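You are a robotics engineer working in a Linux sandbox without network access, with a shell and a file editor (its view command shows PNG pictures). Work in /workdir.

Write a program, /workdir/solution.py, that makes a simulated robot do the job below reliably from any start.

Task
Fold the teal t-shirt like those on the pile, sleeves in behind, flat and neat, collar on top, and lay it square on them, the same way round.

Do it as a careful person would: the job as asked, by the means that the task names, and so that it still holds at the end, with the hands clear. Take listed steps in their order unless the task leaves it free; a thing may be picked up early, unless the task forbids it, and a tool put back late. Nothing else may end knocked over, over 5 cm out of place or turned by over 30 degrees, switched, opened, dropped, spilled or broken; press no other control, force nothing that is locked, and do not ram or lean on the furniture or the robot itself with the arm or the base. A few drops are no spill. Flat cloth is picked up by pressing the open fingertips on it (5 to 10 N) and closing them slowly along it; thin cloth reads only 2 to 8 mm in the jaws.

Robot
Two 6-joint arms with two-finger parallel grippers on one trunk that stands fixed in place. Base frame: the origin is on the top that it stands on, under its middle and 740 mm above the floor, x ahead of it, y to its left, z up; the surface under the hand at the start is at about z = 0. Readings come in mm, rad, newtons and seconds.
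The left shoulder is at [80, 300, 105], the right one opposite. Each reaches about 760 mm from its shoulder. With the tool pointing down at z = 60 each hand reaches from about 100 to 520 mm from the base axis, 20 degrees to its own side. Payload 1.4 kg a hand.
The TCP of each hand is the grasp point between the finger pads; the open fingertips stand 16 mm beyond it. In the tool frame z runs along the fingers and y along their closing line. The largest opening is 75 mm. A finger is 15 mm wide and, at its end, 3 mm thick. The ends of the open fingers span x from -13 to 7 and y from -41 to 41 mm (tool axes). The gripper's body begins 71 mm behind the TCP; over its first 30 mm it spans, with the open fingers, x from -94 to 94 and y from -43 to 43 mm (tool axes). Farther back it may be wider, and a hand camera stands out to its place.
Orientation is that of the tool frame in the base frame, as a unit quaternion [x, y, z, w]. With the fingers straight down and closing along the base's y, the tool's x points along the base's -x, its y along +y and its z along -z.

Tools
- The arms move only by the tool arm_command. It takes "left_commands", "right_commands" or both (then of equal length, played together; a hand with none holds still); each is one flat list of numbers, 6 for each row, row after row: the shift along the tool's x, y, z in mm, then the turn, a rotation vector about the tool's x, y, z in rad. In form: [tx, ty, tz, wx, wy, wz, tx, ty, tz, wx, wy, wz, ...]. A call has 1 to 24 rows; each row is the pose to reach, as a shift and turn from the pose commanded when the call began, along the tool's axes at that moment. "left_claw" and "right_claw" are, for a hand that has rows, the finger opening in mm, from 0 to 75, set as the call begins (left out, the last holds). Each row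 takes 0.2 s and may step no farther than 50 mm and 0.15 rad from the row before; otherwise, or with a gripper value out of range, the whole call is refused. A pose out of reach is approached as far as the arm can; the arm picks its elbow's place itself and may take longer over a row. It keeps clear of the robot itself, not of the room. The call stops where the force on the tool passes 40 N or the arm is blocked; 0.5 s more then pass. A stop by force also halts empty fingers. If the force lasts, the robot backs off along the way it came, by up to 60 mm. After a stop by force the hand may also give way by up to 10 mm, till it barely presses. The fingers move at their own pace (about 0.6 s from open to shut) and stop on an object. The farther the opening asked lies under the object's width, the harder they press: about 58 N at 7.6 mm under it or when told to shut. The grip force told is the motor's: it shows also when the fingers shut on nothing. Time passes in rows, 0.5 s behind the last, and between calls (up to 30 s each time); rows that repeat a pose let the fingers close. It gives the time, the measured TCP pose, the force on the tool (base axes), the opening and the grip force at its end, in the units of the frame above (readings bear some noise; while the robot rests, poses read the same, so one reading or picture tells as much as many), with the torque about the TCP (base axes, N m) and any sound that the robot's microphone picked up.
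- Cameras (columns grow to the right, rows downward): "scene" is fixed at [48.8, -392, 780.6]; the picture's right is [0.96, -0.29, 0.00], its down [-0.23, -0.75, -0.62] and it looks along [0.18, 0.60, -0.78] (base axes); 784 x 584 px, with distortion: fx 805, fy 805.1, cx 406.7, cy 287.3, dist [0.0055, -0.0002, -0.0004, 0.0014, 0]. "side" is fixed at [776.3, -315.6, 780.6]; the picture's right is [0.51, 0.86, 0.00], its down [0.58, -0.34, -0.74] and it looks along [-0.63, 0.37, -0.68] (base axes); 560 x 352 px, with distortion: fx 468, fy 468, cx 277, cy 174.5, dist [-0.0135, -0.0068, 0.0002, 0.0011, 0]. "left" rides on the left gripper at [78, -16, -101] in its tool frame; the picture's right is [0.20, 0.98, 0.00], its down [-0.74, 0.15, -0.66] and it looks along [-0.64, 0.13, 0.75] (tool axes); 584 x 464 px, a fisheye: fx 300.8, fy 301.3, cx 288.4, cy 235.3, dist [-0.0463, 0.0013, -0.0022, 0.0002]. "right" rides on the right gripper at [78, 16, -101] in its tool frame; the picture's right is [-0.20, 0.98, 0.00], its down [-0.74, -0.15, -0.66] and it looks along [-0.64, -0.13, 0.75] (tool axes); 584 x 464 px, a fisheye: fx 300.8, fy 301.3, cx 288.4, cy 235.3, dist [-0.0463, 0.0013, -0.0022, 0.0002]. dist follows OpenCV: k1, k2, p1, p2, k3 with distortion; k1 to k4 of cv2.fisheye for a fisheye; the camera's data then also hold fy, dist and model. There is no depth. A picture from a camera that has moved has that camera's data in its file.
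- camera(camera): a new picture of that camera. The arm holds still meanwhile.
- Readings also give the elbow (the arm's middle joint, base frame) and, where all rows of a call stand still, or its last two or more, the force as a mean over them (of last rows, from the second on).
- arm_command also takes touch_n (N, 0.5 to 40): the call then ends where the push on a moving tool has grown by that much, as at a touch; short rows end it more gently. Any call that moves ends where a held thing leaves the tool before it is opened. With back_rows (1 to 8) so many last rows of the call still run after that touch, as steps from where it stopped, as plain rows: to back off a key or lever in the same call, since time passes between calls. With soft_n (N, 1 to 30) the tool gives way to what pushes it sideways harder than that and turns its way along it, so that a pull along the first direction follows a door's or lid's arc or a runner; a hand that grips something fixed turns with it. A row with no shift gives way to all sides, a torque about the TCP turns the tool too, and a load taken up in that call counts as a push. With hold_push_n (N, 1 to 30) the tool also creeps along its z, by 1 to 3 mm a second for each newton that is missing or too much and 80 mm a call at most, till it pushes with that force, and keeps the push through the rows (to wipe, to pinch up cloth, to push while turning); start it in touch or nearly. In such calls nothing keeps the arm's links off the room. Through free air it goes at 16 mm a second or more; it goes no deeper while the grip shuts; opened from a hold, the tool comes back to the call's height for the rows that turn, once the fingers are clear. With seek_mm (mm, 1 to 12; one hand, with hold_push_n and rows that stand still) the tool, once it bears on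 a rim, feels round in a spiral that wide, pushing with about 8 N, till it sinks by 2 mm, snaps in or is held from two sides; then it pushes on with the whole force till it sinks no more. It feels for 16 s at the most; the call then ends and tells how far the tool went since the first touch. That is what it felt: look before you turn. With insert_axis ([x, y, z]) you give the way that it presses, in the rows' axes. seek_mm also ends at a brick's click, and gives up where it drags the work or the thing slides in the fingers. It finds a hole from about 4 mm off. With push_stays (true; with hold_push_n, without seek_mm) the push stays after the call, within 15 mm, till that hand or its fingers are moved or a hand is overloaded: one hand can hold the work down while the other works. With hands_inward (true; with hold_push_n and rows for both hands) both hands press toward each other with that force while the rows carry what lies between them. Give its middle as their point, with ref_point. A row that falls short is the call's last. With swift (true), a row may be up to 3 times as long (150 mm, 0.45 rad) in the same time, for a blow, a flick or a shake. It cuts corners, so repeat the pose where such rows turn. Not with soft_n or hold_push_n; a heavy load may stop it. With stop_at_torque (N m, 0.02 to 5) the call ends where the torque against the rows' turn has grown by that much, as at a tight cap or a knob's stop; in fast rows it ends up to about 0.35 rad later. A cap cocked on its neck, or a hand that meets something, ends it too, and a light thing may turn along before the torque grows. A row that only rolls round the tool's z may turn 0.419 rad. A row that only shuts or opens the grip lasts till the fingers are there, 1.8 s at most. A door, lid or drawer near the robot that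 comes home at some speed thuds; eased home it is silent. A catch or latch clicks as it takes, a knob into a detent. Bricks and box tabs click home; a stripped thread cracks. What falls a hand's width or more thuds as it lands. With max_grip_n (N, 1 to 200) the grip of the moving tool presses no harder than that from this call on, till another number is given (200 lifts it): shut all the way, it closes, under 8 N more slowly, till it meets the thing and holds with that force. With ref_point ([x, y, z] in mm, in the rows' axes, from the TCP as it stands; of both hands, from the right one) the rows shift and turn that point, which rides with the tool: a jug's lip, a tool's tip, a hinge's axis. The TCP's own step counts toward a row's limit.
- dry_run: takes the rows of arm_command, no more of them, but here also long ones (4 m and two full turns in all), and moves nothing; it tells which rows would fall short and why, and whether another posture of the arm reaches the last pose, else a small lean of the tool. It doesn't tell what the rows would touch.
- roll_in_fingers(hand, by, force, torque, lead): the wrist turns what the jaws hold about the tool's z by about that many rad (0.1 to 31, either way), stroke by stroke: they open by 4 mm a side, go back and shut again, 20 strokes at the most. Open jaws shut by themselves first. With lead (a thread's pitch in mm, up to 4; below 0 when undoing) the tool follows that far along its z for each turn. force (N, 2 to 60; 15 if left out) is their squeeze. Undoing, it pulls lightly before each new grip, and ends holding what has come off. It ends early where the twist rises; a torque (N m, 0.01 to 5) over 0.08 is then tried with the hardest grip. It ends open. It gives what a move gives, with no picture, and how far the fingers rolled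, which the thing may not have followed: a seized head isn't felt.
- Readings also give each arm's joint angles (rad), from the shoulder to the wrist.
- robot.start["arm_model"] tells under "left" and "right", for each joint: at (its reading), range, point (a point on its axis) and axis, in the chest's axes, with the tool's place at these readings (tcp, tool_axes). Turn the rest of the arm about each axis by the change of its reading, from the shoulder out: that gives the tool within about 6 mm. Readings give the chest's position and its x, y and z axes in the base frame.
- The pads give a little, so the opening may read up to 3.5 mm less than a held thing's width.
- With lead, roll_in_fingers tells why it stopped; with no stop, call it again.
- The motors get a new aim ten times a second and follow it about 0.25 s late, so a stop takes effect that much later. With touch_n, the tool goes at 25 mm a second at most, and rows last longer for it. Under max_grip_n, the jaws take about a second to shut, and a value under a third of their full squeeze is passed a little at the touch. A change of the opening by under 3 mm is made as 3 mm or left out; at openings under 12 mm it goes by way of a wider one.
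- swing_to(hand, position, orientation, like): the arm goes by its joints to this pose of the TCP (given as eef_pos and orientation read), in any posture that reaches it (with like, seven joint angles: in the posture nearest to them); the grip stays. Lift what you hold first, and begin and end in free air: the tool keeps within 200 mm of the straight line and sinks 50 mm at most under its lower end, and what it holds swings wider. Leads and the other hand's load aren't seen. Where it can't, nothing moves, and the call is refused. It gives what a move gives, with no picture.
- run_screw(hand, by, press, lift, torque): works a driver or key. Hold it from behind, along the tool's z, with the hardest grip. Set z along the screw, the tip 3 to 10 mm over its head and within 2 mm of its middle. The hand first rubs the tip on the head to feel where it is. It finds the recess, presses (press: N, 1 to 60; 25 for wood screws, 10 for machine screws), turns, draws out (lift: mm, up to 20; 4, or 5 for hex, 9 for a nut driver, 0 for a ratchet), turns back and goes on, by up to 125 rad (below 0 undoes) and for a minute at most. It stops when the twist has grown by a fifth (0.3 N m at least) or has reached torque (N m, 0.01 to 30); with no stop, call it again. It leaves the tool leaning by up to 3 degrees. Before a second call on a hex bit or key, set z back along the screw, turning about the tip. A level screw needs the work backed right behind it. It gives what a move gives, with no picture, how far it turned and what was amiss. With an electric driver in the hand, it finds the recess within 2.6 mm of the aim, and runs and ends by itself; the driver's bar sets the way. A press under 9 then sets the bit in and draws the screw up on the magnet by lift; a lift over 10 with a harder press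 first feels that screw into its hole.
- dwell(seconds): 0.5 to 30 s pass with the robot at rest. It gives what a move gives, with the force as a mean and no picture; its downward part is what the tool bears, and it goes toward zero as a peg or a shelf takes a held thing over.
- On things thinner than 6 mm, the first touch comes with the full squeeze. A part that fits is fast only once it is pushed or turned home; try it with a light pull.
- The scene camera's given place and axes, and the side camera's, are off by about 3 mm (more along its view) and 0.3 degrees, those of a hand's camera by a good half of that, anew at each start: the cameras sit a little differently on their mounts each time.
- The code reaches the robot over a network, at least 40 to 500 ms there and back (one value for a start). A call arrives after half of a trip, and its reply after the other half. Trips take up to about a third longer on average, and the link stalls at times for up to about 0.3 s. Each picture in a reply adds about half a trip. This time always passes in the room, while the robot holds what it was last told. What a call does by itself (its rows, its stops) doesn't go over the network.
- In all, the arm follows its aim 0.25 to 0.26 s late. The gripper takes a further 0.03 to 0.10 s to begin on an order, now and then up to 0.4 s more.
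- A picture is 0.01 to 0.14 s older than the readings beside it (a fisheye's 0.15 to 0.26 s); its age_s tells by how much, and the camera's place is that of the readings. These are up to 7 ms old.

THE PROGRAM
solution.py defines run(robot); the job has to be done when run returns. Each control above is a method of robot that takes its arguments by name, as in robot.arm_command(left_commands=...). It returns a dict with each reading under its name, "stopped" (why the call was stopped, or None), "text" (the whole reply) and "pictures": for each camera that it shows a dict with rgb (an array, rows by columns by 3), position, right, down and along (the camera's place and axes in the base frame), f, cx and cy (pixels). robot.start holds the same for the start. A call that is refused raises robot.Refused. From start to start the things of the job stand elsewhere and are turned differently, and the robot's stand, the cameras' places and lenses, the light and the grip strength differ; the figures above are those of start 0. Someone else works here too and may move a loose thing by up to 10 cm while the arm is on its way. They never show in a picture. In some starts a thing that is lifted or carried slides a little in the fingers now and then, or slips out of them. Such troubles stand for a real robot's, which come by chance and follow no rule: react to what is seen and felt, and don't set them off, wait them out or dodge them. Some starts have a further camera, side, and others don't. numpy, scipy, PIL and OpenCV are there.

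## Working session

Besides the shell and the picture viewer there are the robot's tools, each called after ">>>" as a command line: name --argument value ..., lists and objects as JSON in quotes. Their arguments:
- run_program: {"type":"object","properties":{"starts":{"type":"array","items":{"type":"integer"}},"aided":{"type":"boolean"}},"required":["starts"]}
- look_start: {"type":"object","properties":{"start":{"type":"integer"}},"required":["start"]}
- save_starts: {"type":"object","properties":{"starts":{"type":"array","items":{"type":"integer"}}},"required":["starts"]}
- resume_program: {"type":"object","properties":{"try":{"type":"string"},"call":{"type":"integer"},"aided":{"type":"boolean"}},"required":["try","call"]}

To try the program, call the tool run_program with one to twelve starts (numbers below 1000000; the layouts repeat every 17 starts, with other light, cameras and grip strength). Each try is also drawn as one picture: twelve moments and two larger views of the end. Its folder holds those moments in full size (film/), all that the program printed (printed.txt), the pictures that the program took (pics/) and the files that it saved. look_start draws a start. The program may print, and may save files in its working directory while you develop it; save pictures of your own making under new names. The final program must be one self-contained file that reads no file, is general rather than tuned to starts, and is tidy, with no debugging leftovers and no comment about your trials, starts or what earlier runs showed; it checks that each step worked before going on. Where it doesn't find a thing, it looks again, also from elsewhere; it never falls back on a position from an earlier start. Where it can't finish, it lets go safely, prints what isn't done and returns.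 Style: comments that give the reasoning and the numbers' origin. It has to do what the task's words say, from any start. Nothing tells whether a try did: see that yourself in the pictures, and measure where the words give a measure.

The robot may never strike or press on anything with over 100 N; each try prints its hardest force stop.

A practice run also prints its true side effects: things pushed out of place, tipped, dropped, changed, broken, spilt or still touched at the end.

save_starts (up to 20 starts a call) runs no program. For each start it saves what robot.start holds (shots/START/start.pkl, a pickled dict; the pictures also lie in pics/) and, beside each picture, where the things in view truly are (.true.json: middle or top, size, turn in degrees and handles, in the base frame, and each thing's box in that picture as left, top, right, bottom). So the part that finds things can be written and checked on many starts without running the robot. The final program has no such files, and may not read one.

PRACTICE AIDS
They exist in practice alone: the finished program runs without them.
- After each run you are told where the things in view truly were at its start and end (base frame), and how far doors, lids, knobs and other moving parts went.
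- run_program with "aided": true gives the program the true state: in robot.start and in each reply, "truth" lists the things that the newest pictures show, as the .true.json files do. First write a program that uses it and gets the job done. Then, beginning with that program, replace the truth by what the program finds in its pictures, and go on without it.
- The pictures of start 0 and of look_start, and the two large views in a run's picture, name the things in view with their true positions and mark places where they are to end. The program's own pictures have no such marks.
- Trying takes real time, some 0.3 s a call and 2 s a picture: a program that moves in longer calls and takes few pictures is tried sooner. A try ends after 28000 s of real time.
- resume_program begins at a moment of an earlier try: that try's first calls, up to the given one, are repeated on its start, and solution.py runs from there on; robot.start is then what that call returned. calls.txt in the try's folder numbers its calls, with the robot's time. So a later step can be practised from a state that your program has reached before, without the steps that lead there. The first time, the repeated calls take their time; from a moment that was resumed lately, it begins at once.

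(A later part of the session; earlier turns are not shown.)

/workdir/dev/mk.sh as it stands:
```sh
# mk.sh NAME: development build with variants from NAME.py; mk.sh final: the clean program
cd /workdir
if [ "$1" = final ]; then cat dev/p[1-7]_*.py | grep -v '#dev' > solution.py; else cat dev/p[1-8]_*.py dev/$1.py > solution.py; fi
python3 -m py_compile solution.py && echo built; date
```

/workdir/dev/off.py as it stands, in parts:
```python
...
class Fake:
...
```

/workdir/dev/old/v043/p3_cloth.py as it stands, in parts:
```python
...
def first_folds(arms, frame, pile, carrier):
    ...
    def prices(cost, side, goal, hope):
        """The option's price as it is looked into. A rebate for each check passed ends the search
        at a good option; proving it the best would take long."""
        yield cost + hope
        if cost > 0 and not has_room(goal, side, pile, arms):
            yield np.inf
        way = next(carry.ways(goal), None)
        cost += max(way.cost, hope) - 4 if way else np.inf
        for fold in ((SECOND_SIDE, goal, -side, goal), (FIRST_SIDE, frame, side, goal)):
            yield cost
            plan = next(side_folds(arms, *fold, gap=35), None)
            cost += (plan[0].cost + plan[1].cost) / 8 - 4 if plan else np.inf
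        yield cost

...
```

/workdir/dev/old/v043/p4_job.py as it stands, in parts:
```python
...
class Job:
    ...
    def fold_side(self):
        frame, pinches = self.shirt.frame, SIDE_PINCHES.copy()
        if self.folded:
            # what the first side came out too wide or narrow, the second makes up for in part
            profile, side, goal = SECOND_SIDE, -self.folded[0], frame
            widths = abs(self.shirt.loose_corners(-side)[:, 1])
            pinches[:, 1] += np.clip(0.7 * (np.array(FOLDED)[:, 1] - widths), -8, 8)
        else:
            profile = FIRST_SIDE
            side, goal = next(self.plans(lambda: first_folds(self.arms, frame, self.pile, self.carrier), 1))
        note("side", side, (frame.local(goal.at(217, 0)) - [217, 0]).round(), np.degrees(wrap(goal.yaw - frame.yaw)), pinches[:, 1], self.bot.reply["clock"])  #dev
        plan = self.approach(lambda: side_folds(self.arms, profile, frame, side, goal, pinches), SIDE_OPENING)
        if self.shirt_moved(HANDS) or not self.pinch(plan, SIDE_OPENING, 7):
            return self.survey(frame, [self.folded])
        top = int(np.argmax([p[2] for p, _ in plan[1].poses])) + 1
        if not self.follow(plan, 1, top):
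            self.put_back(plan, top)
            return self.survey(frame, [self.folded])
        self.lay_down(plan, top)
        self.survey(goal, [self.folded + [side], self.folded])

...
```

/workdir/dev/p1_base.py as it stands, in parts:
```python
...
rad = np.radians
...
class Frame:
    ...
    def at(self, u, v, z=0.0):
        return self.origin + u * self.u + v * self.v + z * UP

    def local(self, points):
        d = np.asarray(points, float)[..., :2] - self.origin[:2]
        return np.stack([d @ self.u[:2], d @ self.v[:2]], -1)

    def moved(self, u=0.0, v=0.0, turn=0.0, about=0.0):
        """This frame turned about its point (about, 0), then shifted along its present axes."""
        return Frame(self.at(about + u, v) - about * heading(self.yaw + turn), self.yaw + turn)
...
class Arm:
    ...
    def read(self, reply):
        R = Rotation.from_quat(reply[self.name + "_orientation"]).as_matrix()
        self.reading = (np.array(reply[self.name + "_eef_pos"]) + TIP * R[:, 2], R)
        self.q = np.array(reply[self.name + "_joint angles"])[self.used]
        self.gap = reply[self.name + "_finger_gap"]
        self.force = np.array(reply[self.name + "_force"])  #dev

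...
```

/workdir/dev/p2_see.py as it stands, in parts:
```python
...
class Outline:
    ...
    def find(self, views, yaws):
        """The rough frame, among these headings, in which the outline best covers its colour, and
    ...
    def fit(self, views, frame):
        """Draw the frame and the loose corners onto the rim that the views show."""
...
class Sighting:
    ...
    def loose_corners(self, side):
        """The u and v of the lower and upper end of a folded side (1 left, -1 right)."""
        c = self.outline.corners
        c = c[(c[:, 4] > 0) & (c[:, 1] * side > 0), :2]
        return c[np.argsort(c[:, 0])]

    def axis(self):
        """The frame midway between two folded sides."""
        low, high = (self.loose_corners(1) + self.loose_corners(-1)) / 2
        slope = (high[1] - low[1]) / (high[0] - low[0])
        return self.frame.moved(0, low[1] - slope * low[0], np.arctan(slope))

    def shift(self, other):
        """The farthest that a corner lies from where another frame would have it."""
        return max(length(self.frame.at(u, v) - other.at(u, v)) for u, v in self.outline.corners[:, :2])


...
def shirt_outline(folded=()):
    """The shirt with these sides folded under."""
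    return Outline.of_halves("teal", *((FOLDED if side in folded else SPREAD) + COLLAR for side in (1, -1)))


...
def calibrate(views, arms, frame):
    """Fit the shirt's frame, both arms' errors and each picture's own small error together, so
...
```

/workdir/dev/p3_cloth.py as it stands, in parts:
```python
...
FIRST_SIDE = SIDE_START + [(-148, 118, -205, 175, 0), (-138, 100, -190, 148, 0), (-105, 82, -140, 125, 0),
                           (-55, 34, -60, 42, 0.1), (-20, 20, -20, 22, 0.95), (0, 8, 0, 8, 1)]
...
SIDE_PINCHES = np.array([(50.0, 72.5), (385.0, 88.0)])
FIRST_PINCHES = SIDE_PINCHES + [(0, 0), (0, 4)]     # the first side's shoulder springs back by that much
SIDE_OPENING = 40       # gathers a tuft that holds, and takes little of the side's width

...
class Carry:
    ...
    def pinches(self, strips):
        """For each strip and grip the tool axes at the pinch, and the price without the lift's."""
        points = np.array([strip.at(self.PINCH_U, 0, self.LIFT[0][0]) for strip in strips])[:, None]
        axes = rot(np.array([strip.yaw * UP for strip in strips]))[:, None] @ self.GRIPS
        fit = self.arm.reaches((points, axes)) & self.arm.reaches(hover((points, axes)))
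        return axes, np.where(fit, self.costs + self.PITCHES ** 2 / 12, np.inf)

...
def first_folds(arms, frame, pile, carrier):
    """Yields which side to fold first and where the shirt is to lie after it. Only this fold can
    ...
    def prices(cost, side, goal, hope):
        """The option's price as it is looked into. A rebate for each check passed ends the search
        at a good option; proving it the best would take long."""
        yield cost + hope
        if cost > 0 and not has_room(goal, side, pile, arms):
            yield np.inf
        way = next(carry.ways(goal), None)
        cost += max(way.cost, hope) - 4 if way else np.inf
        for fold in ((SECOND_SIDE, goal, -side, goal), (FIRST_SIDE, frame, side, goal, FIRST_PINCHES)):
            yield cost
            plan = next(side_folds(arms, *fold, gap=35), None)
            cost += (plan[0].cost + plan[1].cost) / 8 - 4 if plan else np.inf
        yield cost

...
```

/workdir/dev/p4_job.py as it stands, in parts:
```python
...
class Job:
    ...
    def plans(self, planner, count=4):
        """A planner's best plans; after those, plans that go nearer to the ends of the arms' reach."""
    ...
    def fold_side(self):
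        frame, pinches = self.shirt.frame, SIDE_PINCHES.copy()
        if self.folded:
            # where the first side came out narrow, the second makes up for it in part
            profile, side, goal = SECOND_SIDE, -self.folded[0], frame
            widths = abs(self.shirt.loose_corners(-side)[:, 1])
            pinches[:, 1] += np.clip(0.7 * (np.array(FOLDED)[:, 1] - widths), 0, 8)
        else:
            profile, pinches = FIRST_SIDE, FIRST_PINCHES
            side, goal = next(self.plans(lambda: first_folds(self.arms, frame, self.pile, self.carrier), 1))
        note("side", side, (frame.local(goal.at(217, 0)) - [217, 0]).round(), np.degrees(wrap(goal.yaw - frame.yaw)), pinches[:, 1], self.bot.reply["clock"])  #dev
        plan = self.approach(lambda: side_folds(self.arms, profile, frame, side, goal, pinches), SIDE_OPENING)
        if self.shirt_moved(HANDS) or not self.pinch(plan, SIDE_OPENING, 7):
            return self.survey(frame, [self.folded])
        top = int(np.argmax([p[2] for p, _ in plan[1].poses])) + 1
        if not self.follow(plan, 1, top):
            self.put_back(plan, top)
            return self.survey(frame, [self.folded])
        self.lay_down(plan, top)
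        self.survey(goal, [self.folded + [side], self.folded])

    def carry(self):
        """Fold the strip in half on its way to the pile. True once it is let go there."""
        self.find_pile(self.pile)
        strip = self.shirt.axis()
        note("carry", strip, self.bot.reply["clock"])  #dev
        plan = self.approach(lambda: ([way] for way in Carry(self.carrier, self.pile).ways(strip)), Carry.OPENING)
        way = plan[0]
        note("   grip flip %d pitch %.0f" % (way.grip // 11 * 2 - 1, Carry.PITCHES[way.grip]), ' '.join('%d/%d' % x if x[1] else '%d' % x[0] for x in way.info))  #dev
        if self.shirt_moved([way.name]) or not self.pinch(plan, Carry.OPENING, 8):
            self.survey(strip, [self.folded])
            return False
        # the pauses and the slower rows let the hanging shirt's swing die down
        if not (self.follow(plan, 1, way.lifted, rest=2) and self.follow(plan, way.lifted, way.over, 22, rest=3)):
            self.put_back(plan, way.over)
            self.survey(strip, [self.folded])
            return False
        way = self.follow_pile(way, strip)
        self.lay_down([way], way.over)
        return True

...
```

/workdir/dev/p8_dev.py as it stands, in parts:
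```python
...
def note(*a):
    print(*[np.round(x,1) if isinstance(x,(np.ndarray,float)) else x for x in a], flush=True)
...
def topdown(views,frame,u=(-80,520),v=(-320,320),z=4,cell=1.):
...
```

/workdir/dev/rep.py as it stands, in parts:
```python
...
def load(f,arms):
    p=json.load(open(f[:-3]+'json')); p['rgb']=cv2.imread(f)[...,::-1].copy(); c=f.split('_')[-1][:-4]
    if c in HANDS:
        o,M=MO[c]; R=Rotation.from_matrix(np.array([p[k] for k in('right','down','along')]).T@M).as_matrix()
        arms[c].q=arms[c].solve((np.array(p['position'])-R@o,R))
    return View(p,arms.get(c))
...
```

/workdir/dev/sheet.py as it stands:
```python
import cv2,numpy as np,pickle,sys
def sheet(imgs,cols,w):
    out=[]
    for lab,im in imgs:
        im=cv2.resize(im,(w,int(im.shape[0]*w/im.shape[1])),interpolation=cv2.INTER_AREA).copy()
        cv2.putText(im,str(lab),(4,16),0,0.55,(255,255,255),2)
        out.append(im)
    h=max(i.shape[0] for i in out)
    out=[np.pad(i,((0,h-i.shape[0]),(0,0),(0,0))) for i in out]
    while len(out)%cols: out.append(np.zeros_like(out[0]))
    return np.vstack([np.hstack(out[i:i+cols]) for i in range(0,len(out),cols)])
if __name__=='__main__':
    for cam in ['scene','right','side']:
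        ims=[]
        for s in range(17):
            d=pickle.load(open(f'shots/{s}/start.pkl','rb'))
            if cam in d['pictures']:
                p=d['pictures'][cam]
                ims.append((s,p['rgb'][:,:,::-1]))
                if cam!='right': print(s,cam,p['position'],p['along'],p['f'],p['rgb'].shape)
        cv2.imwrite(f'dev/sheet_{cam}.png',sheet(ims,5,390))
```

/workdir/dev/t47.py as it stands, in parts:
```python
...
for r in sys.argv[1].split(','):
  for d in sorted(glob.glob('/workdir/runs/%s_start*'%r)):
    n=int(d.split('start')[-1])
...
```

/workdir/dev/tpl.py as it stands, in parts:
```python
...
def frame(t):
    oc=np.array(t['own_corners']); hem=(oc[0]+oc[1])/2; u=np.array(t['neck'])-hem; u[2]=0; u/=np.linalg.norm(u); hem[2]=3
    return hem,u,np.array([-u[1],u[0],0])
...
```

View /workdir/dev/v.png

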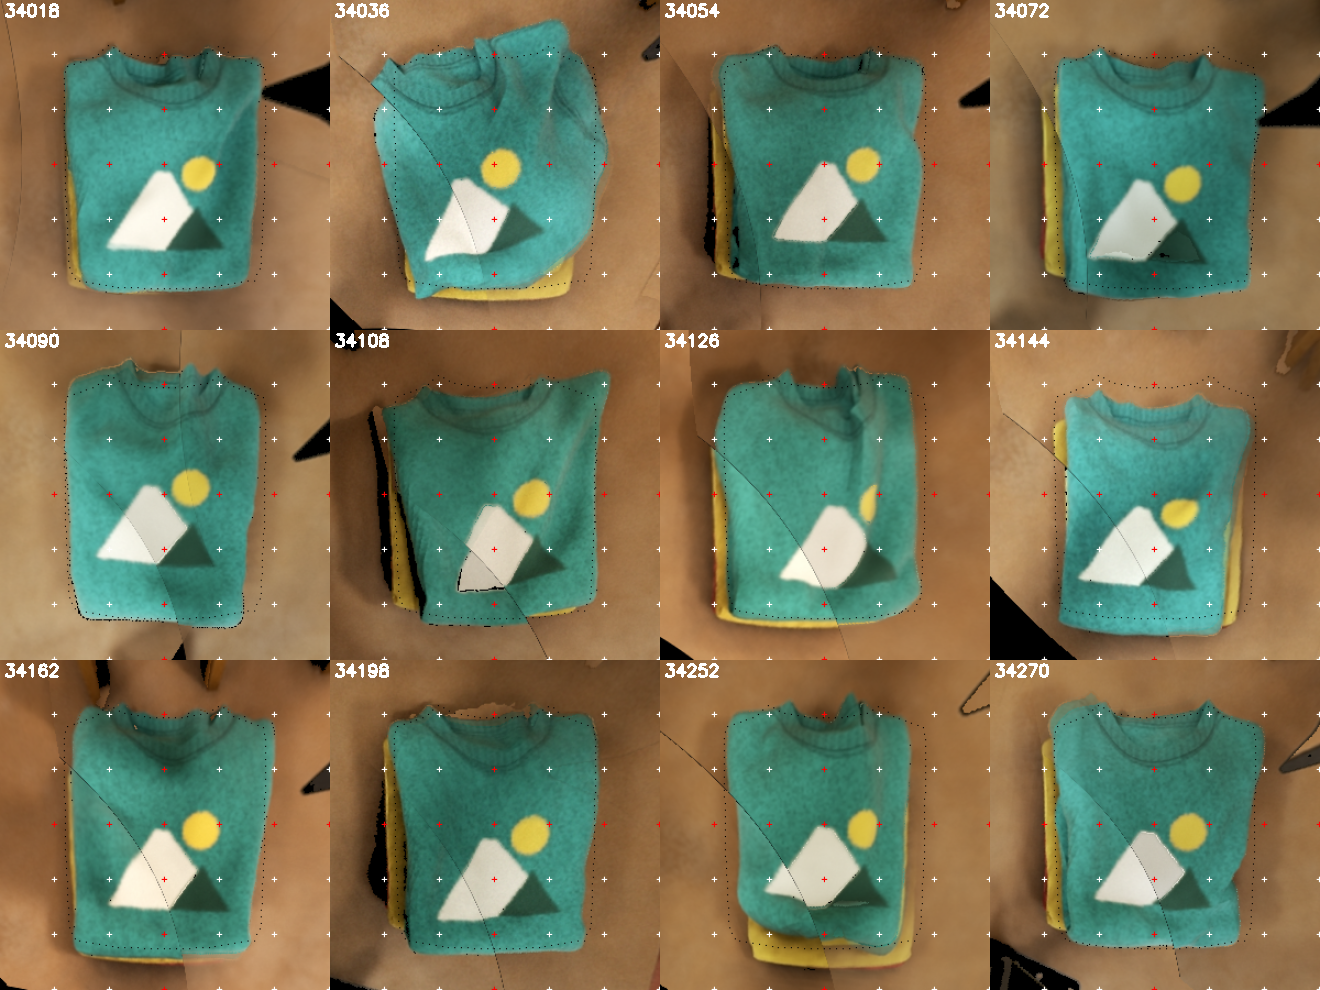

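View /workdir/runs/059_start34036/film.png

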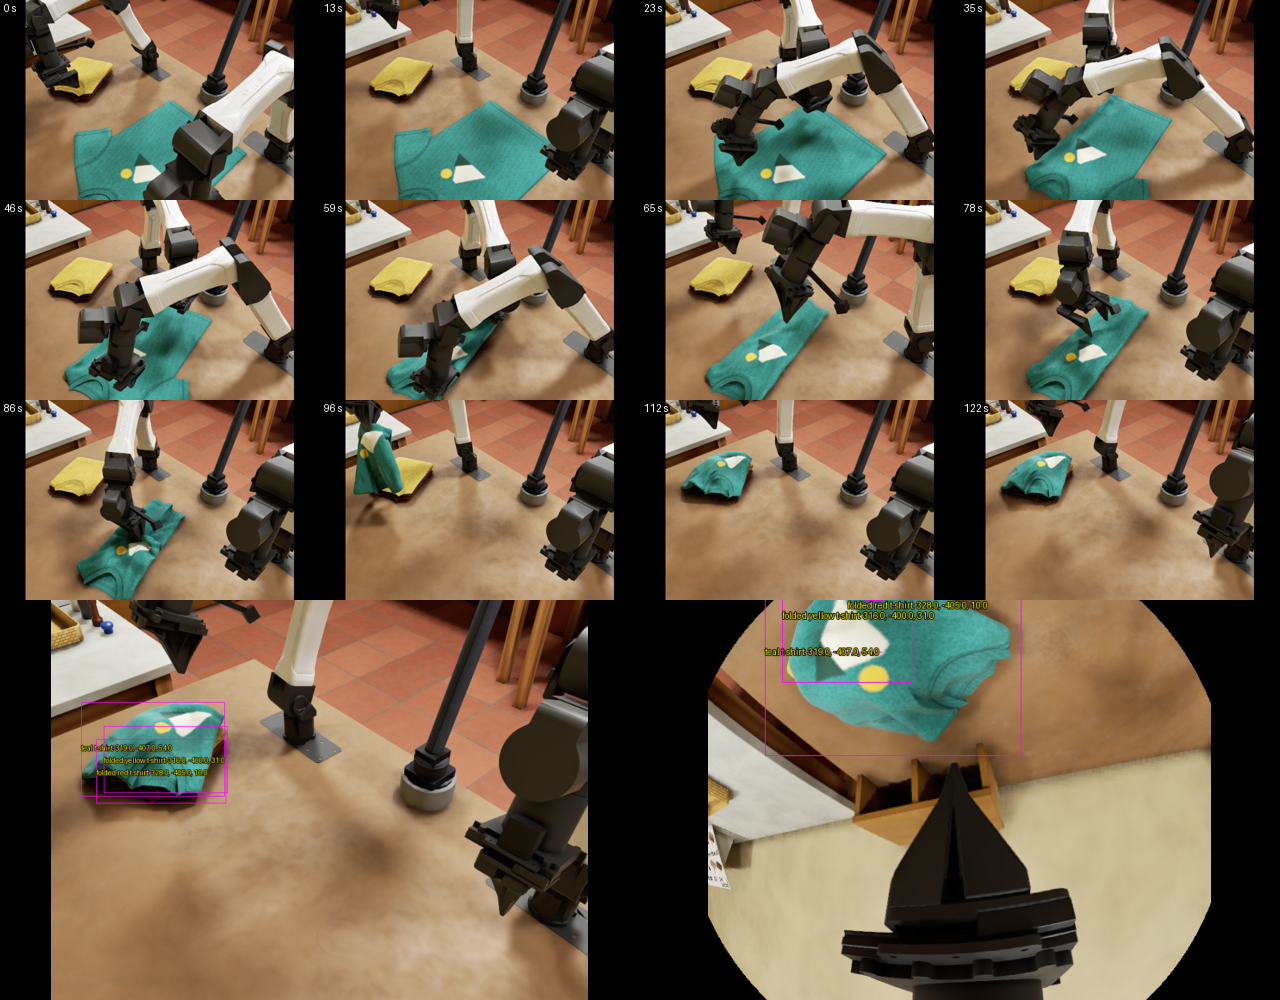

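```bash
cd /workdir/dev; cat rep.py; cat off.py; cat > t48.py <<'E'
# how far the sides' edges stay from the carrying pinch
import sys,glob,re,numpy as np
R=[]
for d in sorted(glob.glob('/workdir/runs/0[345]*_start*')):
    n=int(d.split('start')[-1]); r=d.split('/')[-1][:3]
    if int(r)<36: continue
    try: L=[re.sub(r'\s+',' ',l).strip() for l in open(d+'/log.txt')]
    except: continue
    num=lambda s:[float(x) for x in re.findall(r'-?\d+\.?\d*',s)]
    s2=[l for l in L if re.match(r'survey \[-?1, -?1\]',l)]
    if not s2: continue
    w=np.abs(num(s2[-1].split('[array')[1])); a=w[0]+(w[1]-w[0])*206/424; b=w[2]+(w[3]-w[2])*206/424
    P=[i for i,l in enumerate(L) if l.startswith('PACKET')]; nk=''
    o=[l for l in L if l.startswith('own')]
    if P: o=[L[P[0]-1]]
    m=re.search(r'neck \[ ?-?\d+ (-?\d+)',o[-1]) if o else None
    sh=[l for l in L if l.startswith('shut')][-1]
    R.append((max(1.5*a+.5*b,1.5*b+.5*a),r,n,n%17,w.astype(int).tolist(),round(a),round(b),m.group(1) if m else '',sh[6:]))
R.sort(reverse=True)
for x in R[:14]: print('%.1f'%x[0],*x[1:])
print(len(R),np.percentile([x[0] for x in R],[5,25,50,75,95]).round(1))
E
python3 t48.py
```

```text
# replays a run's calibration from its pictures; draws the end from above and stores the state for resumed runs
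from off import *
import json,os,re
globals().update(lib())
from sheet import sheet
S0=Fake(0).start
def mount(h):
    p=S0['pictures'][h]; a=Arm(h,S0); t,R=a.reading
    return R.T@(np.array(p['position'])-t), np.array([p[k] for k in('right','down','along')])@R
MO={h:mount(h) for h in HANDS}
def load(f,arms):
    p=json.load(open(f[:-3]+'json')); p['rgb']=cv2.imread(f)[...,::-1].copy(); c=f.split('_')[-1][:-4]
    if c in HANDS:
        o,M=MO[c]; R=Rotation.from_matrix(np.array([p[k] for k in('right','down','along')]).T@M).as_matrix()
        arms[c].q=arms[c].solve((np.array(p['position'])-R@o,R))
    return View(p,arms.get(c))
def replay(d):
    n=int(d.split('start')[-1]); job=Job(Fake(n%17)); A=job.arms
    F=sorted(glob.glob(d+'/pics/*.png')); first=[f for f in F if '/000_' in f]; first+=F[len(first):len(first)+6]
    V=[load(f,A) for f in first]
    fr,c=shirt_outline().find(V,rad(np.arange(0,360,5))); calibrate(V,A,fr)
    sc=[i for i,f in enumerate(F) if f.endswith('scene.png')]
    G['note']=lambda *a:None
    k=sc[-2]-1   # the hover view before the carry; the two before it show the pile
    pile,sure=job.pile_in([load(f,A) for f in F[k-2:k]])
    pickle.dump(dict(err={h:a.error for h,a in A.items()},pile=(pile.origin,pile.yaw),run=d),open(f'/workdir/dev/state/{n}.pkl','wb'))
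    E=[load(f,A) for f in F[-2:]]
    im=topdown(E,pile,(-150,150),(-150,150),60)
    for a,b in PILE.points[::6,:2]: cv2.circle(im,(int(150-b),int(150-a)),0,(0,0,0),-1)
    return n,im
if __name__=='__main__':
    D=[d for r in sys.argv[1:] for d in sorted(glob.glob(f'/workdir/runs/{r}_start*')) if not os.environ.get('S') or d.split('start')[-1] in os.environ['S'].split(',')]
    cv2.imwrite('v.png',sheet([replay(d) for d in D],int(os.environ.get('COLS',4)),int(os.environ.get('W',330))))
# offline helper: loads the library and a saved start
import pickle,glob,sys,numpy as np,time
G={}
def lib():
    src=''.join(open(f).read() for f in sorted(glob.glob('/workdir/dev/p[1-8]_*.py')))
    exec(compile(src,'lib','exec'),G); return G
class Fake:
    def __init__(s,n): s.start=pickle.load(open(f'/workdir/shots/{n}/start.pkl','rb'))
LAY={0:((152,-191),50,(498,-328),55),1:((112,108),-7,(381,-321),-17),2:((130,75),1,(316,-400),28),3:((122,62),-6.5,(309,-384),7),4:((178,28),15,(348,-330),24),5:((160,151),-11.5,(295,-350),-8),6:((107,-126),18,(261,-517),-26),7:((226,-108),57,(423,-302),74),8:((165,82),2,(352,-386),22),9:((156,14),18,(365,-392),-10),10:((108,-17),11.5,(287,-400),-28),11:((160,0),17,(299,-408),14),12:((151,-200),56,(421,-280),66),13:((161,-45),40,(475,-335),77),14:((174,164),-20,(318,-377),-8),15:((159,132),-19,(271,-352),25),16:((156,22),-12,(338,-437),5)}
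179.4 036 813 14 [84, 96, 81, 98] 90 89 16 ('right', [-2.0, -4.0, -6.0], 3.5, 6.1)]
174.7 040 915 14 [78, 95, 78, 98] 86 88 -8 ('right', [-5.0, -3.0, -1.0], 3.7, 8.6)]
174.6 036 779 14 [80, 96, 83, 89] 88 86 -35 ('right', [-2.0, -2.0, -5.0], 7.9, 7.4)]
173.6 036 805 6 [80, 95, 78, 93] 87 85 -27 ('right', [-4.0, -5.0, 1.0], 6.0, 9.2)]
171.3 036 768 3 [79, 93, 78, 93] 86 85 -15 ('right', [1.0, -1.0, -3.0], 4.5, 7.1)]
170.4 036 802 3 [77, 90, 80, 92] 83 86 -58 ('right', [1.0, -4.0, -3.0], 6.4, 7.0)]
168.6 041 952 0 [67, 101, 70, 100] 84 85 -15 ('right', [-3.0, -4.0, 2.0], 7.8, 10.1)]
167.4 036 788 6 [77, 92, 77, 87] 84 82 -3 ('right', [-1.0, -2.0, -0.0], 5.4, 9.3)]
167.2 057 22798 1 [71, 101, 70, 86] 86 78 37 ('right', [-4.0, -3.0, -0.0], 6.6, 8.6)]
166.6 040 911 10 [71, 94, 72, 96] 82 84 -14 ('right', [-1.0, -1.0, -3.0], 5.3, 7.1)]
165.2 036 754 6 [70, 96, 69, 97] 83 83 -5 ('right', [-4.0, -4.0, -1.0], 6.7, 7.5)]
165.1 041 935 0 [67, 96, 68, 99] 81 83 -10 ('right', [-8.0, -5.0, -1.0], 3.8, 10.6)]
165.0 036 771 6 [82, 83, 83, 82] 82 83 -11 ('right', [-1.0, -1.0, -2.0], 3.5, 8.6)]
164.7 036 751 3 [68, 101, 67, 88] 84 77 15 ('right', [-9.0, -2.0, -3.0], 7.0, 6.5)]
140 [148.1 153.3 156.1 160.  167.4]
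```

```bash
cd /workdir/dev; cat > t49.py <<'E'
# the strip before the carry, from a final build's pictures
from rep import *
I=[]
for d in sorted(glob.glob('/workdir/runs/%s_start*'%sys.argv[1])):
    n=int(d.split('start')[-1])
    if os.environ.get('S') and str(n) not in os.environ['S'].split(','): continue
    job=Job(Fake(n%17)); A=job.arms
    F=sorted(glob.glob(d+'/pics/*.png')); first=[f for f in F if '/000_' in f]; first+=F[len(first):len(first)+6]
    V=[load(f,A) for f in first]
    fr,c=shirt_outline().find(V,rad(np.arange(0,360,5))); fr=calibrate(V,A,fr)
    sc=[i for i,f in enumerate(F) if f.endswith('scene.png')]; k=sc[-2]-1
    V=[load(f,A) for f in F[k-4:k-2]]; O=shirt_outline([1,-1])
    s=O.fit(V,O.find(V,fr.yaw+rad(np.arange(-40,41,5)))[0])
    w=[abs(s.loose_corners(x)[:,1]) for x in (-1,1)]; a,b=[x[0]+(x[1]-x[0])*206/424 for x in w]
    print(n,'L%d'%(n%17),np.round(w).astype(int).tolist(),round(a),round(b),round(max(1.5*a+.5*b,1.5*b+.5*a)))
    I.append((n,topdown(V,s.frame,(-30,470),(-130,130),10)))
cv2.imwrite('v.png',sheet(I,12,160))
E
python3 t49.py 059; cat >> t48.py <<'E'
import collections
B=collections.defaultdict(list)
for x in R:
    g=float(x[-1].split('],')[1].split(',')[0]); B[min(max(int(x[0]//4*4),148),168)].append((g,abs(float(x[7])) if x[7] else np.nan))
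for k in sorted(B):
    A=np.array(B[k]); print(k,len(A),'gap<5: %d, 5-6.3: %d, 6.3-7.3 %d, >7.3: %d'%tuple(np.histogram(A[:,0],[0,5,6.3,7.3,99])[0]),'neck',np.nanmean(A[:,1]).round(1),np.nanmax(A[:,1]))
A=np.vstack(list(B.values()))
for lo,hi in ((0,5),(5,6.3),(6.3,7.3),(7.3,8.3),(8.3,99)):
    m=(A[:,0]>=lo)&(A[:,0]<hi); print(lo,hi,m.sum(),np.nanmean(A[m,1]).round(1),np.sort(A[m,1])[::-1][:8])
E
python3 t48.py | tail -11
```

```text
34018 L1 [[68, 99], [68, 88]] 83 78 163
34036 L2 [[76, 99], [76, 86]] 87 81 171
34054 L3 [[70, 91], [69, 88]] 80 78 160
34072 L4 [[73, 92], [71, 87]] 82 79 162
34090 L5 [[71, 96], [68, 86]] 83 76 163
34108 L6 [[66, 96], [67, 88]] 81 77 159
34126 L7 [[82, 88], [82, 97]] 85 89 176
34144 L8 [[69, 88], [67, 82]] 78 74 154
34162 L9 [[69, 90], [70, 86]] 79 78 158
34198 L11 [[71, 81], [71, 87]] 76 79 156
34252 L14 [[73, 90], [72, 88]] 81 80 162
34270 L15 [[62, 91], [62, 88]] 76 74 152
148 23 gap<5: 1, 5-6.3: 0, 6.3-7.3 4, >7.3: 18 neck 9.0 28.0
152 46 gap<5: 1, 5-6.3: 7, 6.3-7.3 25, >7.3: 13 neck 10.5 50.0
156 36 gap<5: 1, 5-6.3: 10, 6.3-7.3 15, >7.3: 10 neck 10.6 31.0
160 19 gap<5: 2, 5-6.3: 6, 6.3-7.3 4, >7.3: 7 neck 15.7 36.0
164 9 gap<5: 3, 5-6.3: 2, 6.3-7.3 3, >7.3: 1 neck 12.2 37.0
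168 7 gap<5: 3, 5-6.3: 1, 6.3-7.3 1, >7.3: 2 neck 24.9 58.0
0 5 11 11.1 [24. 16. 15. 14. 13. 11. 10.  8.]
5 6.3 26 12.9 [36. 31. 31. 27. 18. 18. 15. 14.]
6.3 7.3 52 12.4 [58. 50. 37. 36. 33. 30. 28. 24.]
7.3 8.3 36 12.1 [35. 32. 22. 21. 21. 20. 19. 19.]
8.3 99 15 7.6 [26. 22. 17. 11. 10.  9.  5.  5.]
```

View /workdir/dev/v.png

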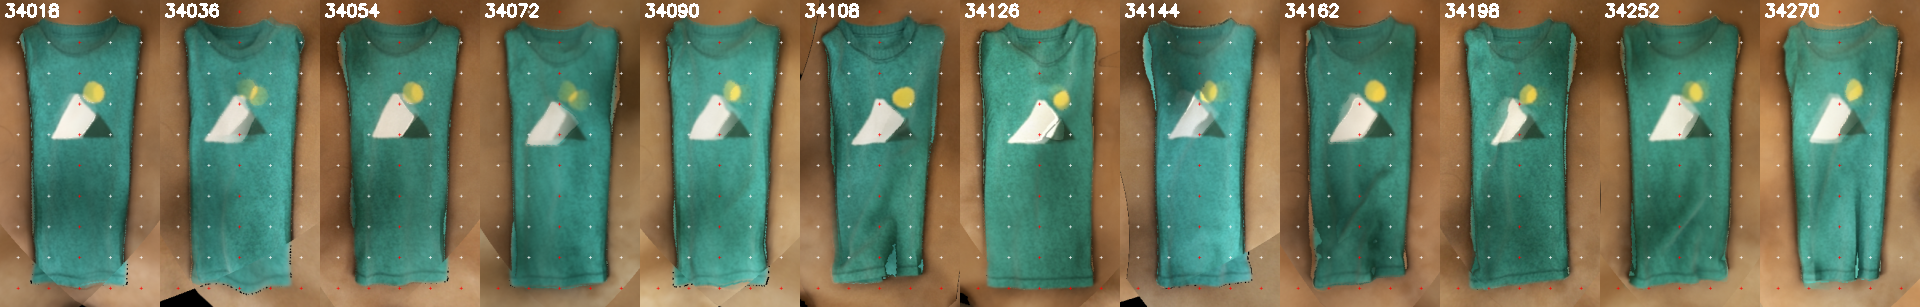

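```bash
cd /workdir/dev; cat > t50.py <<'E'
# side widths against the grips used
import sys,glob,re,numpy as np,ast
rows=[]
for d in sorted(glob.glob('/workdir/runs/0[45]*_start*')):
    n=int(d.split('start')[-1]); r=d.split('/')[-1][:3]
    if int(r)<40: continue
    try: L=[re.sub(r'\s+',' ',l).strip() for l in open(d+'/log.txt')]
    except: continue
    num=lambda s:[float(x) for x in re.findall(r'-?\d+\.?\d*',s)]
    S=[i for i,l in enumerate(L) if l.startswith('side')]
    if len(S)!=2: continue
    fr=num([l for l in L if l.startswith('shirt')][-1])[:3]
    i=S[0]; a=num(L[i]); seg=L[i:S[1]]
    pl=ast.literal_eval([l for l in seg if l.startswith('plan True')][-1][10:])
    sh=[l for l in seg if l.startswith('shut')][0]; dn=[l for l in seg if l.startswith('down')][0]
    yaw=np.radians(fr[2]); out=a[0]*np.array([-np.sin(yaw),np.cos(yaw)])
    so=np.array(num(sh)).reshape(2,5); do=np.array(num(dn)[:8]).reshape(2,4)
    w1=np.abs(num([l for l in seg if re.match(r'survey \[-?1\]',l)][0].split('[array')[1]))
    skew=[((p[3]-fr[2]+90)%180-90)*a[0] for p in pl]; flip=[abs((p[3]-fr[2]+180)%360-180)>90 for p in pl]
    rows.append((n%17,r,n,np.hypot(a[1],a[2]),a[3],pl[1][0][0],skew[1],pl[1][4],int(flip[1]),so[1,:2]@out,so[1,2],so[1,3],do[1,:2]@out,w1[1]-a[5],w1[0]-a[4]))
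rows.sort()
import itertools
for k,g in itertools.groupby(rows,lambda x:x[0]):
    g=list(g)
    for x in g[:3 if k not in (1,2,7) else 6]: print('L%-2d %s %6d drag %3.0f turn %3.0f %s skew %3.0f pitch %2.0f flip %d shut out %3.0f z %2.0f gap %.1f down out %3.0f -> sh %3.0f hem %3.0f'%x)
E
python3 t50.py
```

```text
L0  040    884 drag   0 turn   0 l skew  14 pitch 10 flip 1 shut out  -0 z  0 gap 3.5 down out  -2 -> sh  -2 hem -19
L0  040    901 drag   0 turn   0 l skew  14 pitch 10 flip 1 shut out   0 z -4 gap 3.3 down out  -0 -> sh  -4 hem -18
L0  041    918 drag   0 turn   0 l skew   4 pitch 20 flip 1 shut out  -2 z -1 gap 3.5 down out  -3 -> sh  -6 hem -13
L1  053  22118 drag  60 turn   5 r skew   2 pitch 20 flip 0 shut out  -1 z -2 gap 2.9 down out  -6 -> sh  12 hem  -2
L1  057  22798 drag  90 turn   5 r skew   3 pitch 20 flip 0 shut out  -0 z  0 gap 3.5 down out  -3 -> sh  10 hem  -4
L1  058  23801 drag  90 turn   5 r skew   3 pitch 20 flip 0 shut out  -5 z -1 gap 3.6 down out  -5 -> sh   3 hem  -6
L4  053  22104 drag  30 turn   5 l skew   2 pitch 36 flip 0 shut out   4 z  3 gap 3.7 down out  -2 -> sh -11 hem  -6
L4  055  22444 drag  30 turn   5 l skew   3 pitch 36 flip 0 shut out   3 z -1 gap 2.7 down out  -5 -> sh  -6 hem  -6
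L4  057  22784 drag  30 turn   5 l skew   4 pitch 44 flip 0 shut out   8 z  4 gap 3.2 down out  -2 -> sh  -4 hem -16
L5  041    974 drag 150 turn   5 r skew   3 pitch 36 flip 0 shut out  -5 z  3 gap 3.5 down out  -7 -> sh   2 hem  -5
L5  054  22275 drag 150 turn   0 r skew   3 pitch 36 flip 0 shut out  -5 z -2 gap 4.0 down out  -7 -> sh   0 hem  -4
L5  055  22445 drag 150 turn   0 r skew   3 pitch 36 flip 0 shut out  -4 z  0 gap 3.4 down out  -6 -> sh   2 hem -10
L6  043   1128 drag   0 turn   0 l skew  13 pitch 44 flip 0 shut out   5 z  2 gap 3.8 down out  -1 -> sh  -7 hem -20
L7  041    959 drag   0 turn   0 l skew   4 pitch 10 flip 0 shut out  -2 z -4 gap 3.5 down out  -2 -> sh   0 hem  -7
L7  042   1027 drag   0 turn   0 l skew   3 pitch 10 flip 0 shut out  -3 z -3 gap 3.6 down out  -4 -> sh -19 hem -16
L7  042   1044 drag  30 turn   0 l skew   3 pitch 10 flip 0 shut out  -0 z -3 gap 3.5 down out  -3 -> sh  -1 hem  -8
L7  043   1129 drag  60 turn -10 l skew   2 pitch  0 flip 0 shut out   1 z -3 gap 3.7 down out  -4 -> sh   6 hem  -8
L7  053  22124 drag  60 turn -15 l skew   2 pitch  0 flip 0 shut out   2 z -2 gap 3.9 down out  -1 -> sh  -2 hem  -2
L7  055  22447 drag  90 turn -10 l skew   3 pitch  0 flip 0 shut out   1 z -2 gap 4.2 down out  -5 -> sh  -4 hem   2
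L8  053  22108 drag 120 turn  10 l skew   2 pitch 36 flip 0 shut out   5 z  1 gap 3.5 down out  -1 -> sh  -7 hem   2
L8  055  22448 drag  90 turn  15 l skew   2 pitch 44 flip 0 shut out   6 z  1 gap 3.1 down out  -2 -> sh   3 hem   6
L8  056  22618 drag  90 turn  15 l skew   3 pitch 44 flip 0 shut out   7 z -0 gap 3.1 down out  -1 -> sh  -1 hem  -6
L10 040    894 drag   0 turn   0 l skew   3 pitch 36 flip 0 shut out   4 z  1 gap 3.5 down out  -5 -> sh -12 hem -25
L10 040    911 drag   0 turn   0 l skew   4 pitch 36 flip 0 shut out   5 z  1 gap 3.4 down out  -3 -> sh  -8 hem -10
L10 043   1132 drag   0 turn   0 l skew   2 pitch 36 flip 0 shut out   5 z  2 gap 3.5 down out  -1 -> sh  -3 hem -26
L11 053  22128 drag  30 turn   0 l skew   3 pitch 44 flip 0 shut out   3 z  1 gap 3.1 down out  -5 -> sh  -4 hem  -6
L12 040    896 drag   0 turn   0 l skew   3 pitch  0 flip 0 shut out  -3 z -1 gap 3.0 down out   1 -> sh  -4 hem -13
L12 040    913 drag   0 turn   0 l skew   4 pitch  0 flip 0 shut out  -4 z -6 gap 3.5 down out  -2 -> sh -10 hem  -7
L12 041    930 drag   0 turn   0 l skew   3 pitch  0 flip 0 shut out   0 z -3 gap 3.7 down out   0 -> sh  -6 hem  -9
L13 040    897 drag  90 turn  10 l skew   4 pitch 20 flip 0 shut out  -0 z -0 gap 3.7 down out  -2 -> sh -12 hem  -7
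L13 040    914 drag  90 turn   5 l skew   3 pitch 20 flip 0 shut out   0 z -1 gap 3.5 down out  -1 -> sh  -8 hem -12
L13 042   1050 drag  90 turn  10 l skew   3 pitch 20 flip 0 shut out   0 z -2 gap 3.5 down out  -1 -> sh -13 hem -12
L14 040    898 drag 120 turn  10 r skew   3 pitch 28 flip 0 shut out  -3 z  1 gap 3.5 down out  -5 -> sh  -4 hem -10
L14 040    915 drag 150 turn   5 r skew   3 pitch 28 flip 0 shut out  -2 z  2 gap 3.5 down out  -7 -> sh   2 hem  -4
L14 054  22284 drag 120 turn   5 r skew   3 pitch 28 flip 0 shut out  -3 z  1 gap 3.6 down out  -7 -> sh   2 hem -10
L15 040    899 drag 162 turn  20 r skew -17 pitch 28 flip 0 shut out  -3 z  0 gap 3.1 down out  -3 -> sh  -0 hem -18
L15 040    916 drag 180 turn  20 r skew   3 pitch 28 flip 0 shut out  -2 z  1 gap 3.5 down out  -5 -> sh  -2 hem -13
L15 043   1137 drag 175 turn  20 r skew  -7 pitch 44 flip 0 shut out  -5 z  2 gap 3.4 down out  -3 -> sh   2 hem -12
L16 043   1138 drag 150 turn   5 r skew   3 pitch 20 flip 0 shut out  -2 z -2 gap 3.2 down out  -4 -> sh  -1 hem -10
L16 053  22116 drag 150 turn   5 r skew   2 pitch 20 flip 0 shut out  -2 z -1 gap 4.0 down out  -6 -> sh  -3 hem  -6
L16 056  22643 drag 120 turn  10 r skew   4 pitch 20 flip 0 shut out  -2 z  0 gap 3.7 down out  -7 -> sh  -4 hem  -6
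```

```bash
cd /workdir/dev; cat >> t48.py <<'E'
print()
for l in range(17):
    X=[x for x in R if x[3]==l and int(x[1])>=40]
    if X: print('L%d'%l,len(X),'hem sum',sorted(x[4][0]+x[4][2] for x in X)[::max(1,len(X)//6)],'metric',sorted(round(x[0]) for x in X)[::-1][:6])
E
python3 t48.py | tail -15; cat > t51.py <<'E'
from rep import *
d=glob.glob('/workdir/runs/%s_start%s'%tuple(sys.argv[1:3]))[0]; n=int(sys.argv[2]); side=int(sys.argv[3])
job=Job(Fake(n%17)); A=job.arms
F=sorted(glob.glob(d+'/pics/*.png')); first=[f for f in F if '/000_' in f]; first+=F[len(first):len(first)+6]
V=[load(f,A) for f in first]
fr,c=shirt_outline().find(V,rad(np.arange(0,360,5))); fr=calibrate(V,A,fr); print(fr)
sc=[i for i,f in enumerate(F) if f.endswith('scene.png')]; I=[]
for k,fo in ((sc[1]+1,[side]),(sc[2]+1,[side,-side])):
    V=[load(f,A) for f in F[k:k+2]]; O=shirt_outline(fo)
    s=O.fit(V,O.find(V,fr.yaw+rad(np.arange(-40,41,5)))[0]); print(s.frame,[s.loose_corners(x)[:,1].round() for x in fo])
    if len(fo)==1: f0=s.frame
    else: print('in the first frame',[f0.local([s.frame.at(*c) for c in s.loose_corners(x)])[:,1].round() for x in fo])
    I.append((n,topdown(V,f0,(-30,470),(-280,280),10)))
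cv2.imwrite('v.png',sheet(I,2,450))
E
python3 t51.py 059 34036 -1;  python3 t51.py 059 34126 1
```

```text
L0 33 hem sum [125, 128, 131, 132, 135, 138, 141] metric [169, 165, 164, 161, 161, 161]
L1 3 hem sum [138, 141, 145] metric [167, 164, 162]
L4 3 hem sum [132, 132, 136] metric [154, 153, 151]
L5 3 hem sum [129, 133, 142] metric [159, 157, 150]
L6 1 hem sum [141] metric [155]
L7 6 hem sum [130, 134, 136, 137, 143, 146] metric [162, 161, 156, 156, 155, 154]
L8 3 hem sum [131, 134, 134] metric [154, 152, 152]
L10 7 hem sum [126, 129, 134, 135, 137, 138, 143] metric [167, 161, 160, 155, 154, 154]
L11 1 hem sum [131] metric [150]
L12 30 hem sum [122, 125, 127, 131, 134, 139] metric [162, 162, 161, 160, 160, 159]
L13 14 hem sum [125, 129, 132, 135, 136, 141, 144] metric [161, 161, 161, 160, 158, 156]
L14 5 hem sum [131, 137, 137, 145, 156] metric [175, 163, 159, 158, 158]
L15 4 hem sum [122, 133, 134, 134] metric [159, 158, 155, 147]
L16 3 hem sum [131, 135, 136] metric [159, 156, 153]
(132, 77, 1.0 deg)
(144, -73, 15.5 deg) [array([-75., -98.])]
(140, -66, 15.2 deg) [array([-76., -99.]), array([76., 86.])]
in the first frame [array([-68., -93.]), array([84., 92.])]
(227, -111, 57.8 deg)
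(145, -52, 48.5 deg) [array([71., 96.])]
(154, -57, 48.3 deg) [array([82., 97.]), array([-82., -88.])]
in the first frame [array([72., 86.]), array([-92., -99.])]
```

View /workdir/dev/v.png

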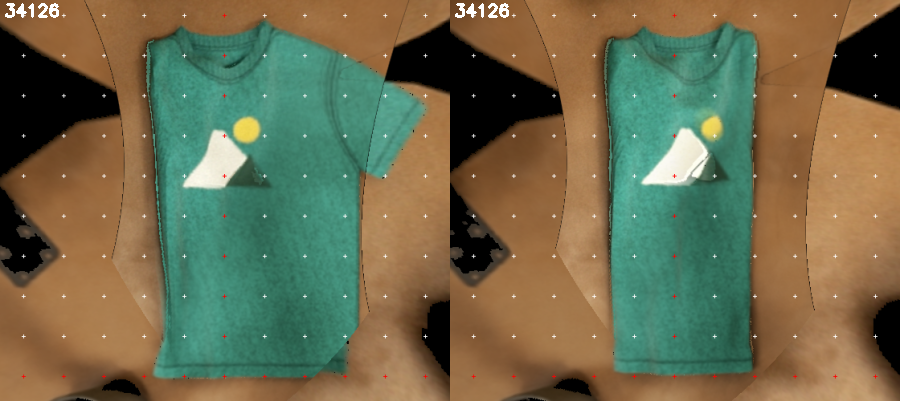

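```bash
cd /workdir/dev; cat > t52.py <<'E'
# the packet's state against the carry's circumstances
import sys,glob,re,numpy as np,ast,cv2
rows=[]
for d in sorted(glob.glob('/workdir/runs/05[3-8]_start*')):
    n=int(d.split('start')[-1])
    L=[re.sub(r'\s+',' ',l).strip() for l in open(d+'/log.txt')]
    num=lambda s:[float(x) for x in re.findall(r'-?\d+\.?\d*',s)]
    side=num([l for l in L if l.startswith('side')][0])[0]
    w=np.abs(num([l for l in L if re.match(r'survey \[-?1, -?1\]',l)][-1].split('[array')[1])); a=w[0]+(w[1]-w[0])*206/424; b=w[2]+(w[3]-w[2])*206/424
    if side>0: continue
    i=[i for i,l in enumerate(L) if l.startswith('carry')][-1]; st=num(L[i]); yaw=np.radians(st[2])
    g=[l for l in L[i:] if l.startswith('grip')][0]; sh=num([l for l in L[i:] if l.startswith('shut')][0])
    P=[i for i,l in enumerate(L) if l.startswith('PACKET')]
    if not P: continue
    o=L[P[0]-1]; nk=float(re.search(r'neck \[ ?-?\d+ (-?\d+)',o).group(1)); top=float(re.search(r'top ([\d.]+)',o).group(1)); v=list(map(float,L[P[0]].split()[6:8]))
    im=cv2.imread(d+'/end0.png').astype(float)[80:200,130:240]; sun=((im[...,2]>170)&(im[...,1]-im[...,0]>55)&(im[...,1]>.75*im[...,2])).sum()
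    hv=num([l for l in L[i:] if l.startswith('hover')][0])
    rows.append((n,n%17,a,b,a-b,a+b,sh[3],-sh[0]*np.sin(yaw)+sh[1]*np.cos(yaw),num(g)[0],num(g)[1],hv[4],hv[5],nk,nk-sum(v)/2,abs(v[0]-v[1]),top,sun))
A=np.array(rows); N='n L w1 w2 dw sum gap lat flip pitch hovv hovyaw neck neckrel width top sun'.split()
D=np.isin(A[:,1],(0,12,13))
for name,M in (('all',A),('diag',A[D])):
    print(name,len(M))
    for y in range(12,17): print('  %8s'%N[y],' '.join('%s %5.2f'%(N[x],np.corrcoef(M[:,x],M[:,y])[0,1]) for x in list(range(2,12))+[13]))
print(A[:,2:].mean(0).round(1)); print(A[D][:,2:].mean(0).round(1)); print(A[D][:,2:].std(0).round(1))
E
python3 t52.py 2>&1 | grep -v Warn
```

```text
  c /= stddev[:, None]
  c /= stddev[None, :]
all 70
      neck w1  0.43 w2 -0.10 dw  0.46 sum  0.24 gap -0.12 lat -0.33 flip  0.29 pitch  0.03 hovv  0.17 hovyaw  0.10 neckrel  0.85
   neckrel w1  0.37 w2 -0.28 dw  0.54 sum  0.09 gap -0.14 lat -0.23 flip  0.16 pitch -0.08 hovv -0.01 hovyaw -0.04 neckrel  1.00
     width w1  0.47 w2  0.32 dw  0.18 sum  0.50 gap -0.41 lat -0.06 flip  0.08 pitch  0.07 hovv -0.23 hovyaw  0.14 neckrel  0.23
       top w1  0.09 w2  0.13 dw -0.02 sum  0.13 gap  0.06 lat -0.17 flip  0.13 pitch  0.03 hovv -0.05 hovyaw -0.04 neckrel -0.06
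       sun w1  0.08 w2 -0.29 dw  0.29 sum -0.11 gap  0.12 lat -0.15 flip  0.25 pitch -0.26 hovv  0.25 hovyaw  0.19 neckrel  0.37
diag 48
      neck w1  0.24 w2 -0.16 dw  0.32 sum  0.07 gap -0.17 lat -0.17 flip   nan pitch  0.41 hovv  0.12 hovyaw -0.06 neckrel  0.83
   neckrel w1  0.25 w2 -0.26 dw  0.41 sum  0.02 gap -0.25 lat -0.17 flip   nan pitch  0.15 hovv -0.13 hovyaw -0.25 neckrel  1.00
     width w1  0.43 w2  0.21 dw  0.21 sum  0.42 gap -0.36 lat  0.06 flip   nan pitch  0.30 hovv -0.13 hovyaw  0.19 neckrel  0.30
       top w1  0.09 w2  0.06 dw  0.03 sum  0.10 gap  0.00 lat -0.17 flip   nan pitch  0.10 hovv -0.01 hovyaw -0.06 neckrel  0.03
       sun w1  0.03 w2 -0.25 dw  0.21 sum -0.13 gap -0.08 lat  0.35 flip   nan pitch  0.35 hovv  0.12 hovyaw  0.05 neckrel  0.34
[ 7.710e+01  7.710e+01 -0.000e+00  1.541e+02  7.100e+00  4.000e-01
 -7.000e-01  5.000e+00 -0.000e+00 -4.000e-01 -6.500e+00 -7.100e+00
  1.801e+02  8.190e+01  6.864e+02]
[ 7.650e+01  7.710e+01 -7.000e-01  1.536e+02  7.000e+00  1.400e+00
 -1.000e+00  7.100e+00 -3.000e-01 -5.000e-01 -8.900e+00 -8.700e+00
  1.802e+02  8.180e+01  6.240e+02]
[  2.2   2.    2.7   3.3   1.    1.1   0.    2.3   1.9   0.5  10.8   8.2
   7.2   3.  190.2]
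```

```bash
cd /workdir/dev; python3 - <<'E'
s=open('p3_cloth.py').read()
s=s.replace("FIRST_PINCHES = SIDE_PINCHES + [(0, 0), (0, 4)]     # the first side's shoulder springs back by that much\n","")
s=s.replace("(FIRST_SIDE, frame, side, goal, FIRST_PINCHES)","(FIRST_SIDE, frame, side, goal)")
open('p3_cloth.py','w').write(s)
s=open('p4_job.py').read()
s=s.replace("""            # where the first side came out narrow, the second makes up for it in part
""","""            # what the first side came out too wide or narrow, the second makes up for in part
""").replace("widths), 0, 8)","widths), -8, 8)")
s=s.replace("""            profile, pinches = FIRST_SIDE, FIRST_PINCHES
            side, goal = next(self.plans(lambda: first_folds(self.arms, frame, self.pile, self.carrier), 1))
""","""            profile = FIRST_SIDE
            side, goal = next(self.plans(lambda: first_folds(self.arms, frame, self.pile, self.carrier), 1))
            if self.shirt.shift(goal) < 15:
                pinches[1, 1] += 4      # with no drag to pull it out, the shoulder ends that much narrower
""")
s=s.replace("        strip = self.shirt.axis()\n","        strip = self.shirt.axis()\n        strip = strip.moved(0, self.folded[0] * ASIDE)  #dev\n")
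open('p4_job.py','w').write(s)
E
cat > e37.py <<'E'
ASIDE=0
def vary(n):
    globals()['ASIDE']=[5,-5][n//17%2]
    note('variant',ASIDE)
E
sh mk.sh e37; python3 -c "
b=23800+170; print([b+l+17*k for l,k in [(0,0),(0,1),(0,2),(0,3),(12,0),(12,1),(12,2),(12,3),(13,0),(13,1),(2,0),(7,1)]], b%17, b//17%2)"
```

```text
built
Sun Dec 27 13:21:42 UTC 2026
[23970, 23987, 24004, 24021, 23982, 23999, 24016, 24033, 23983, 24000, 23972, 23994] 0 0
```

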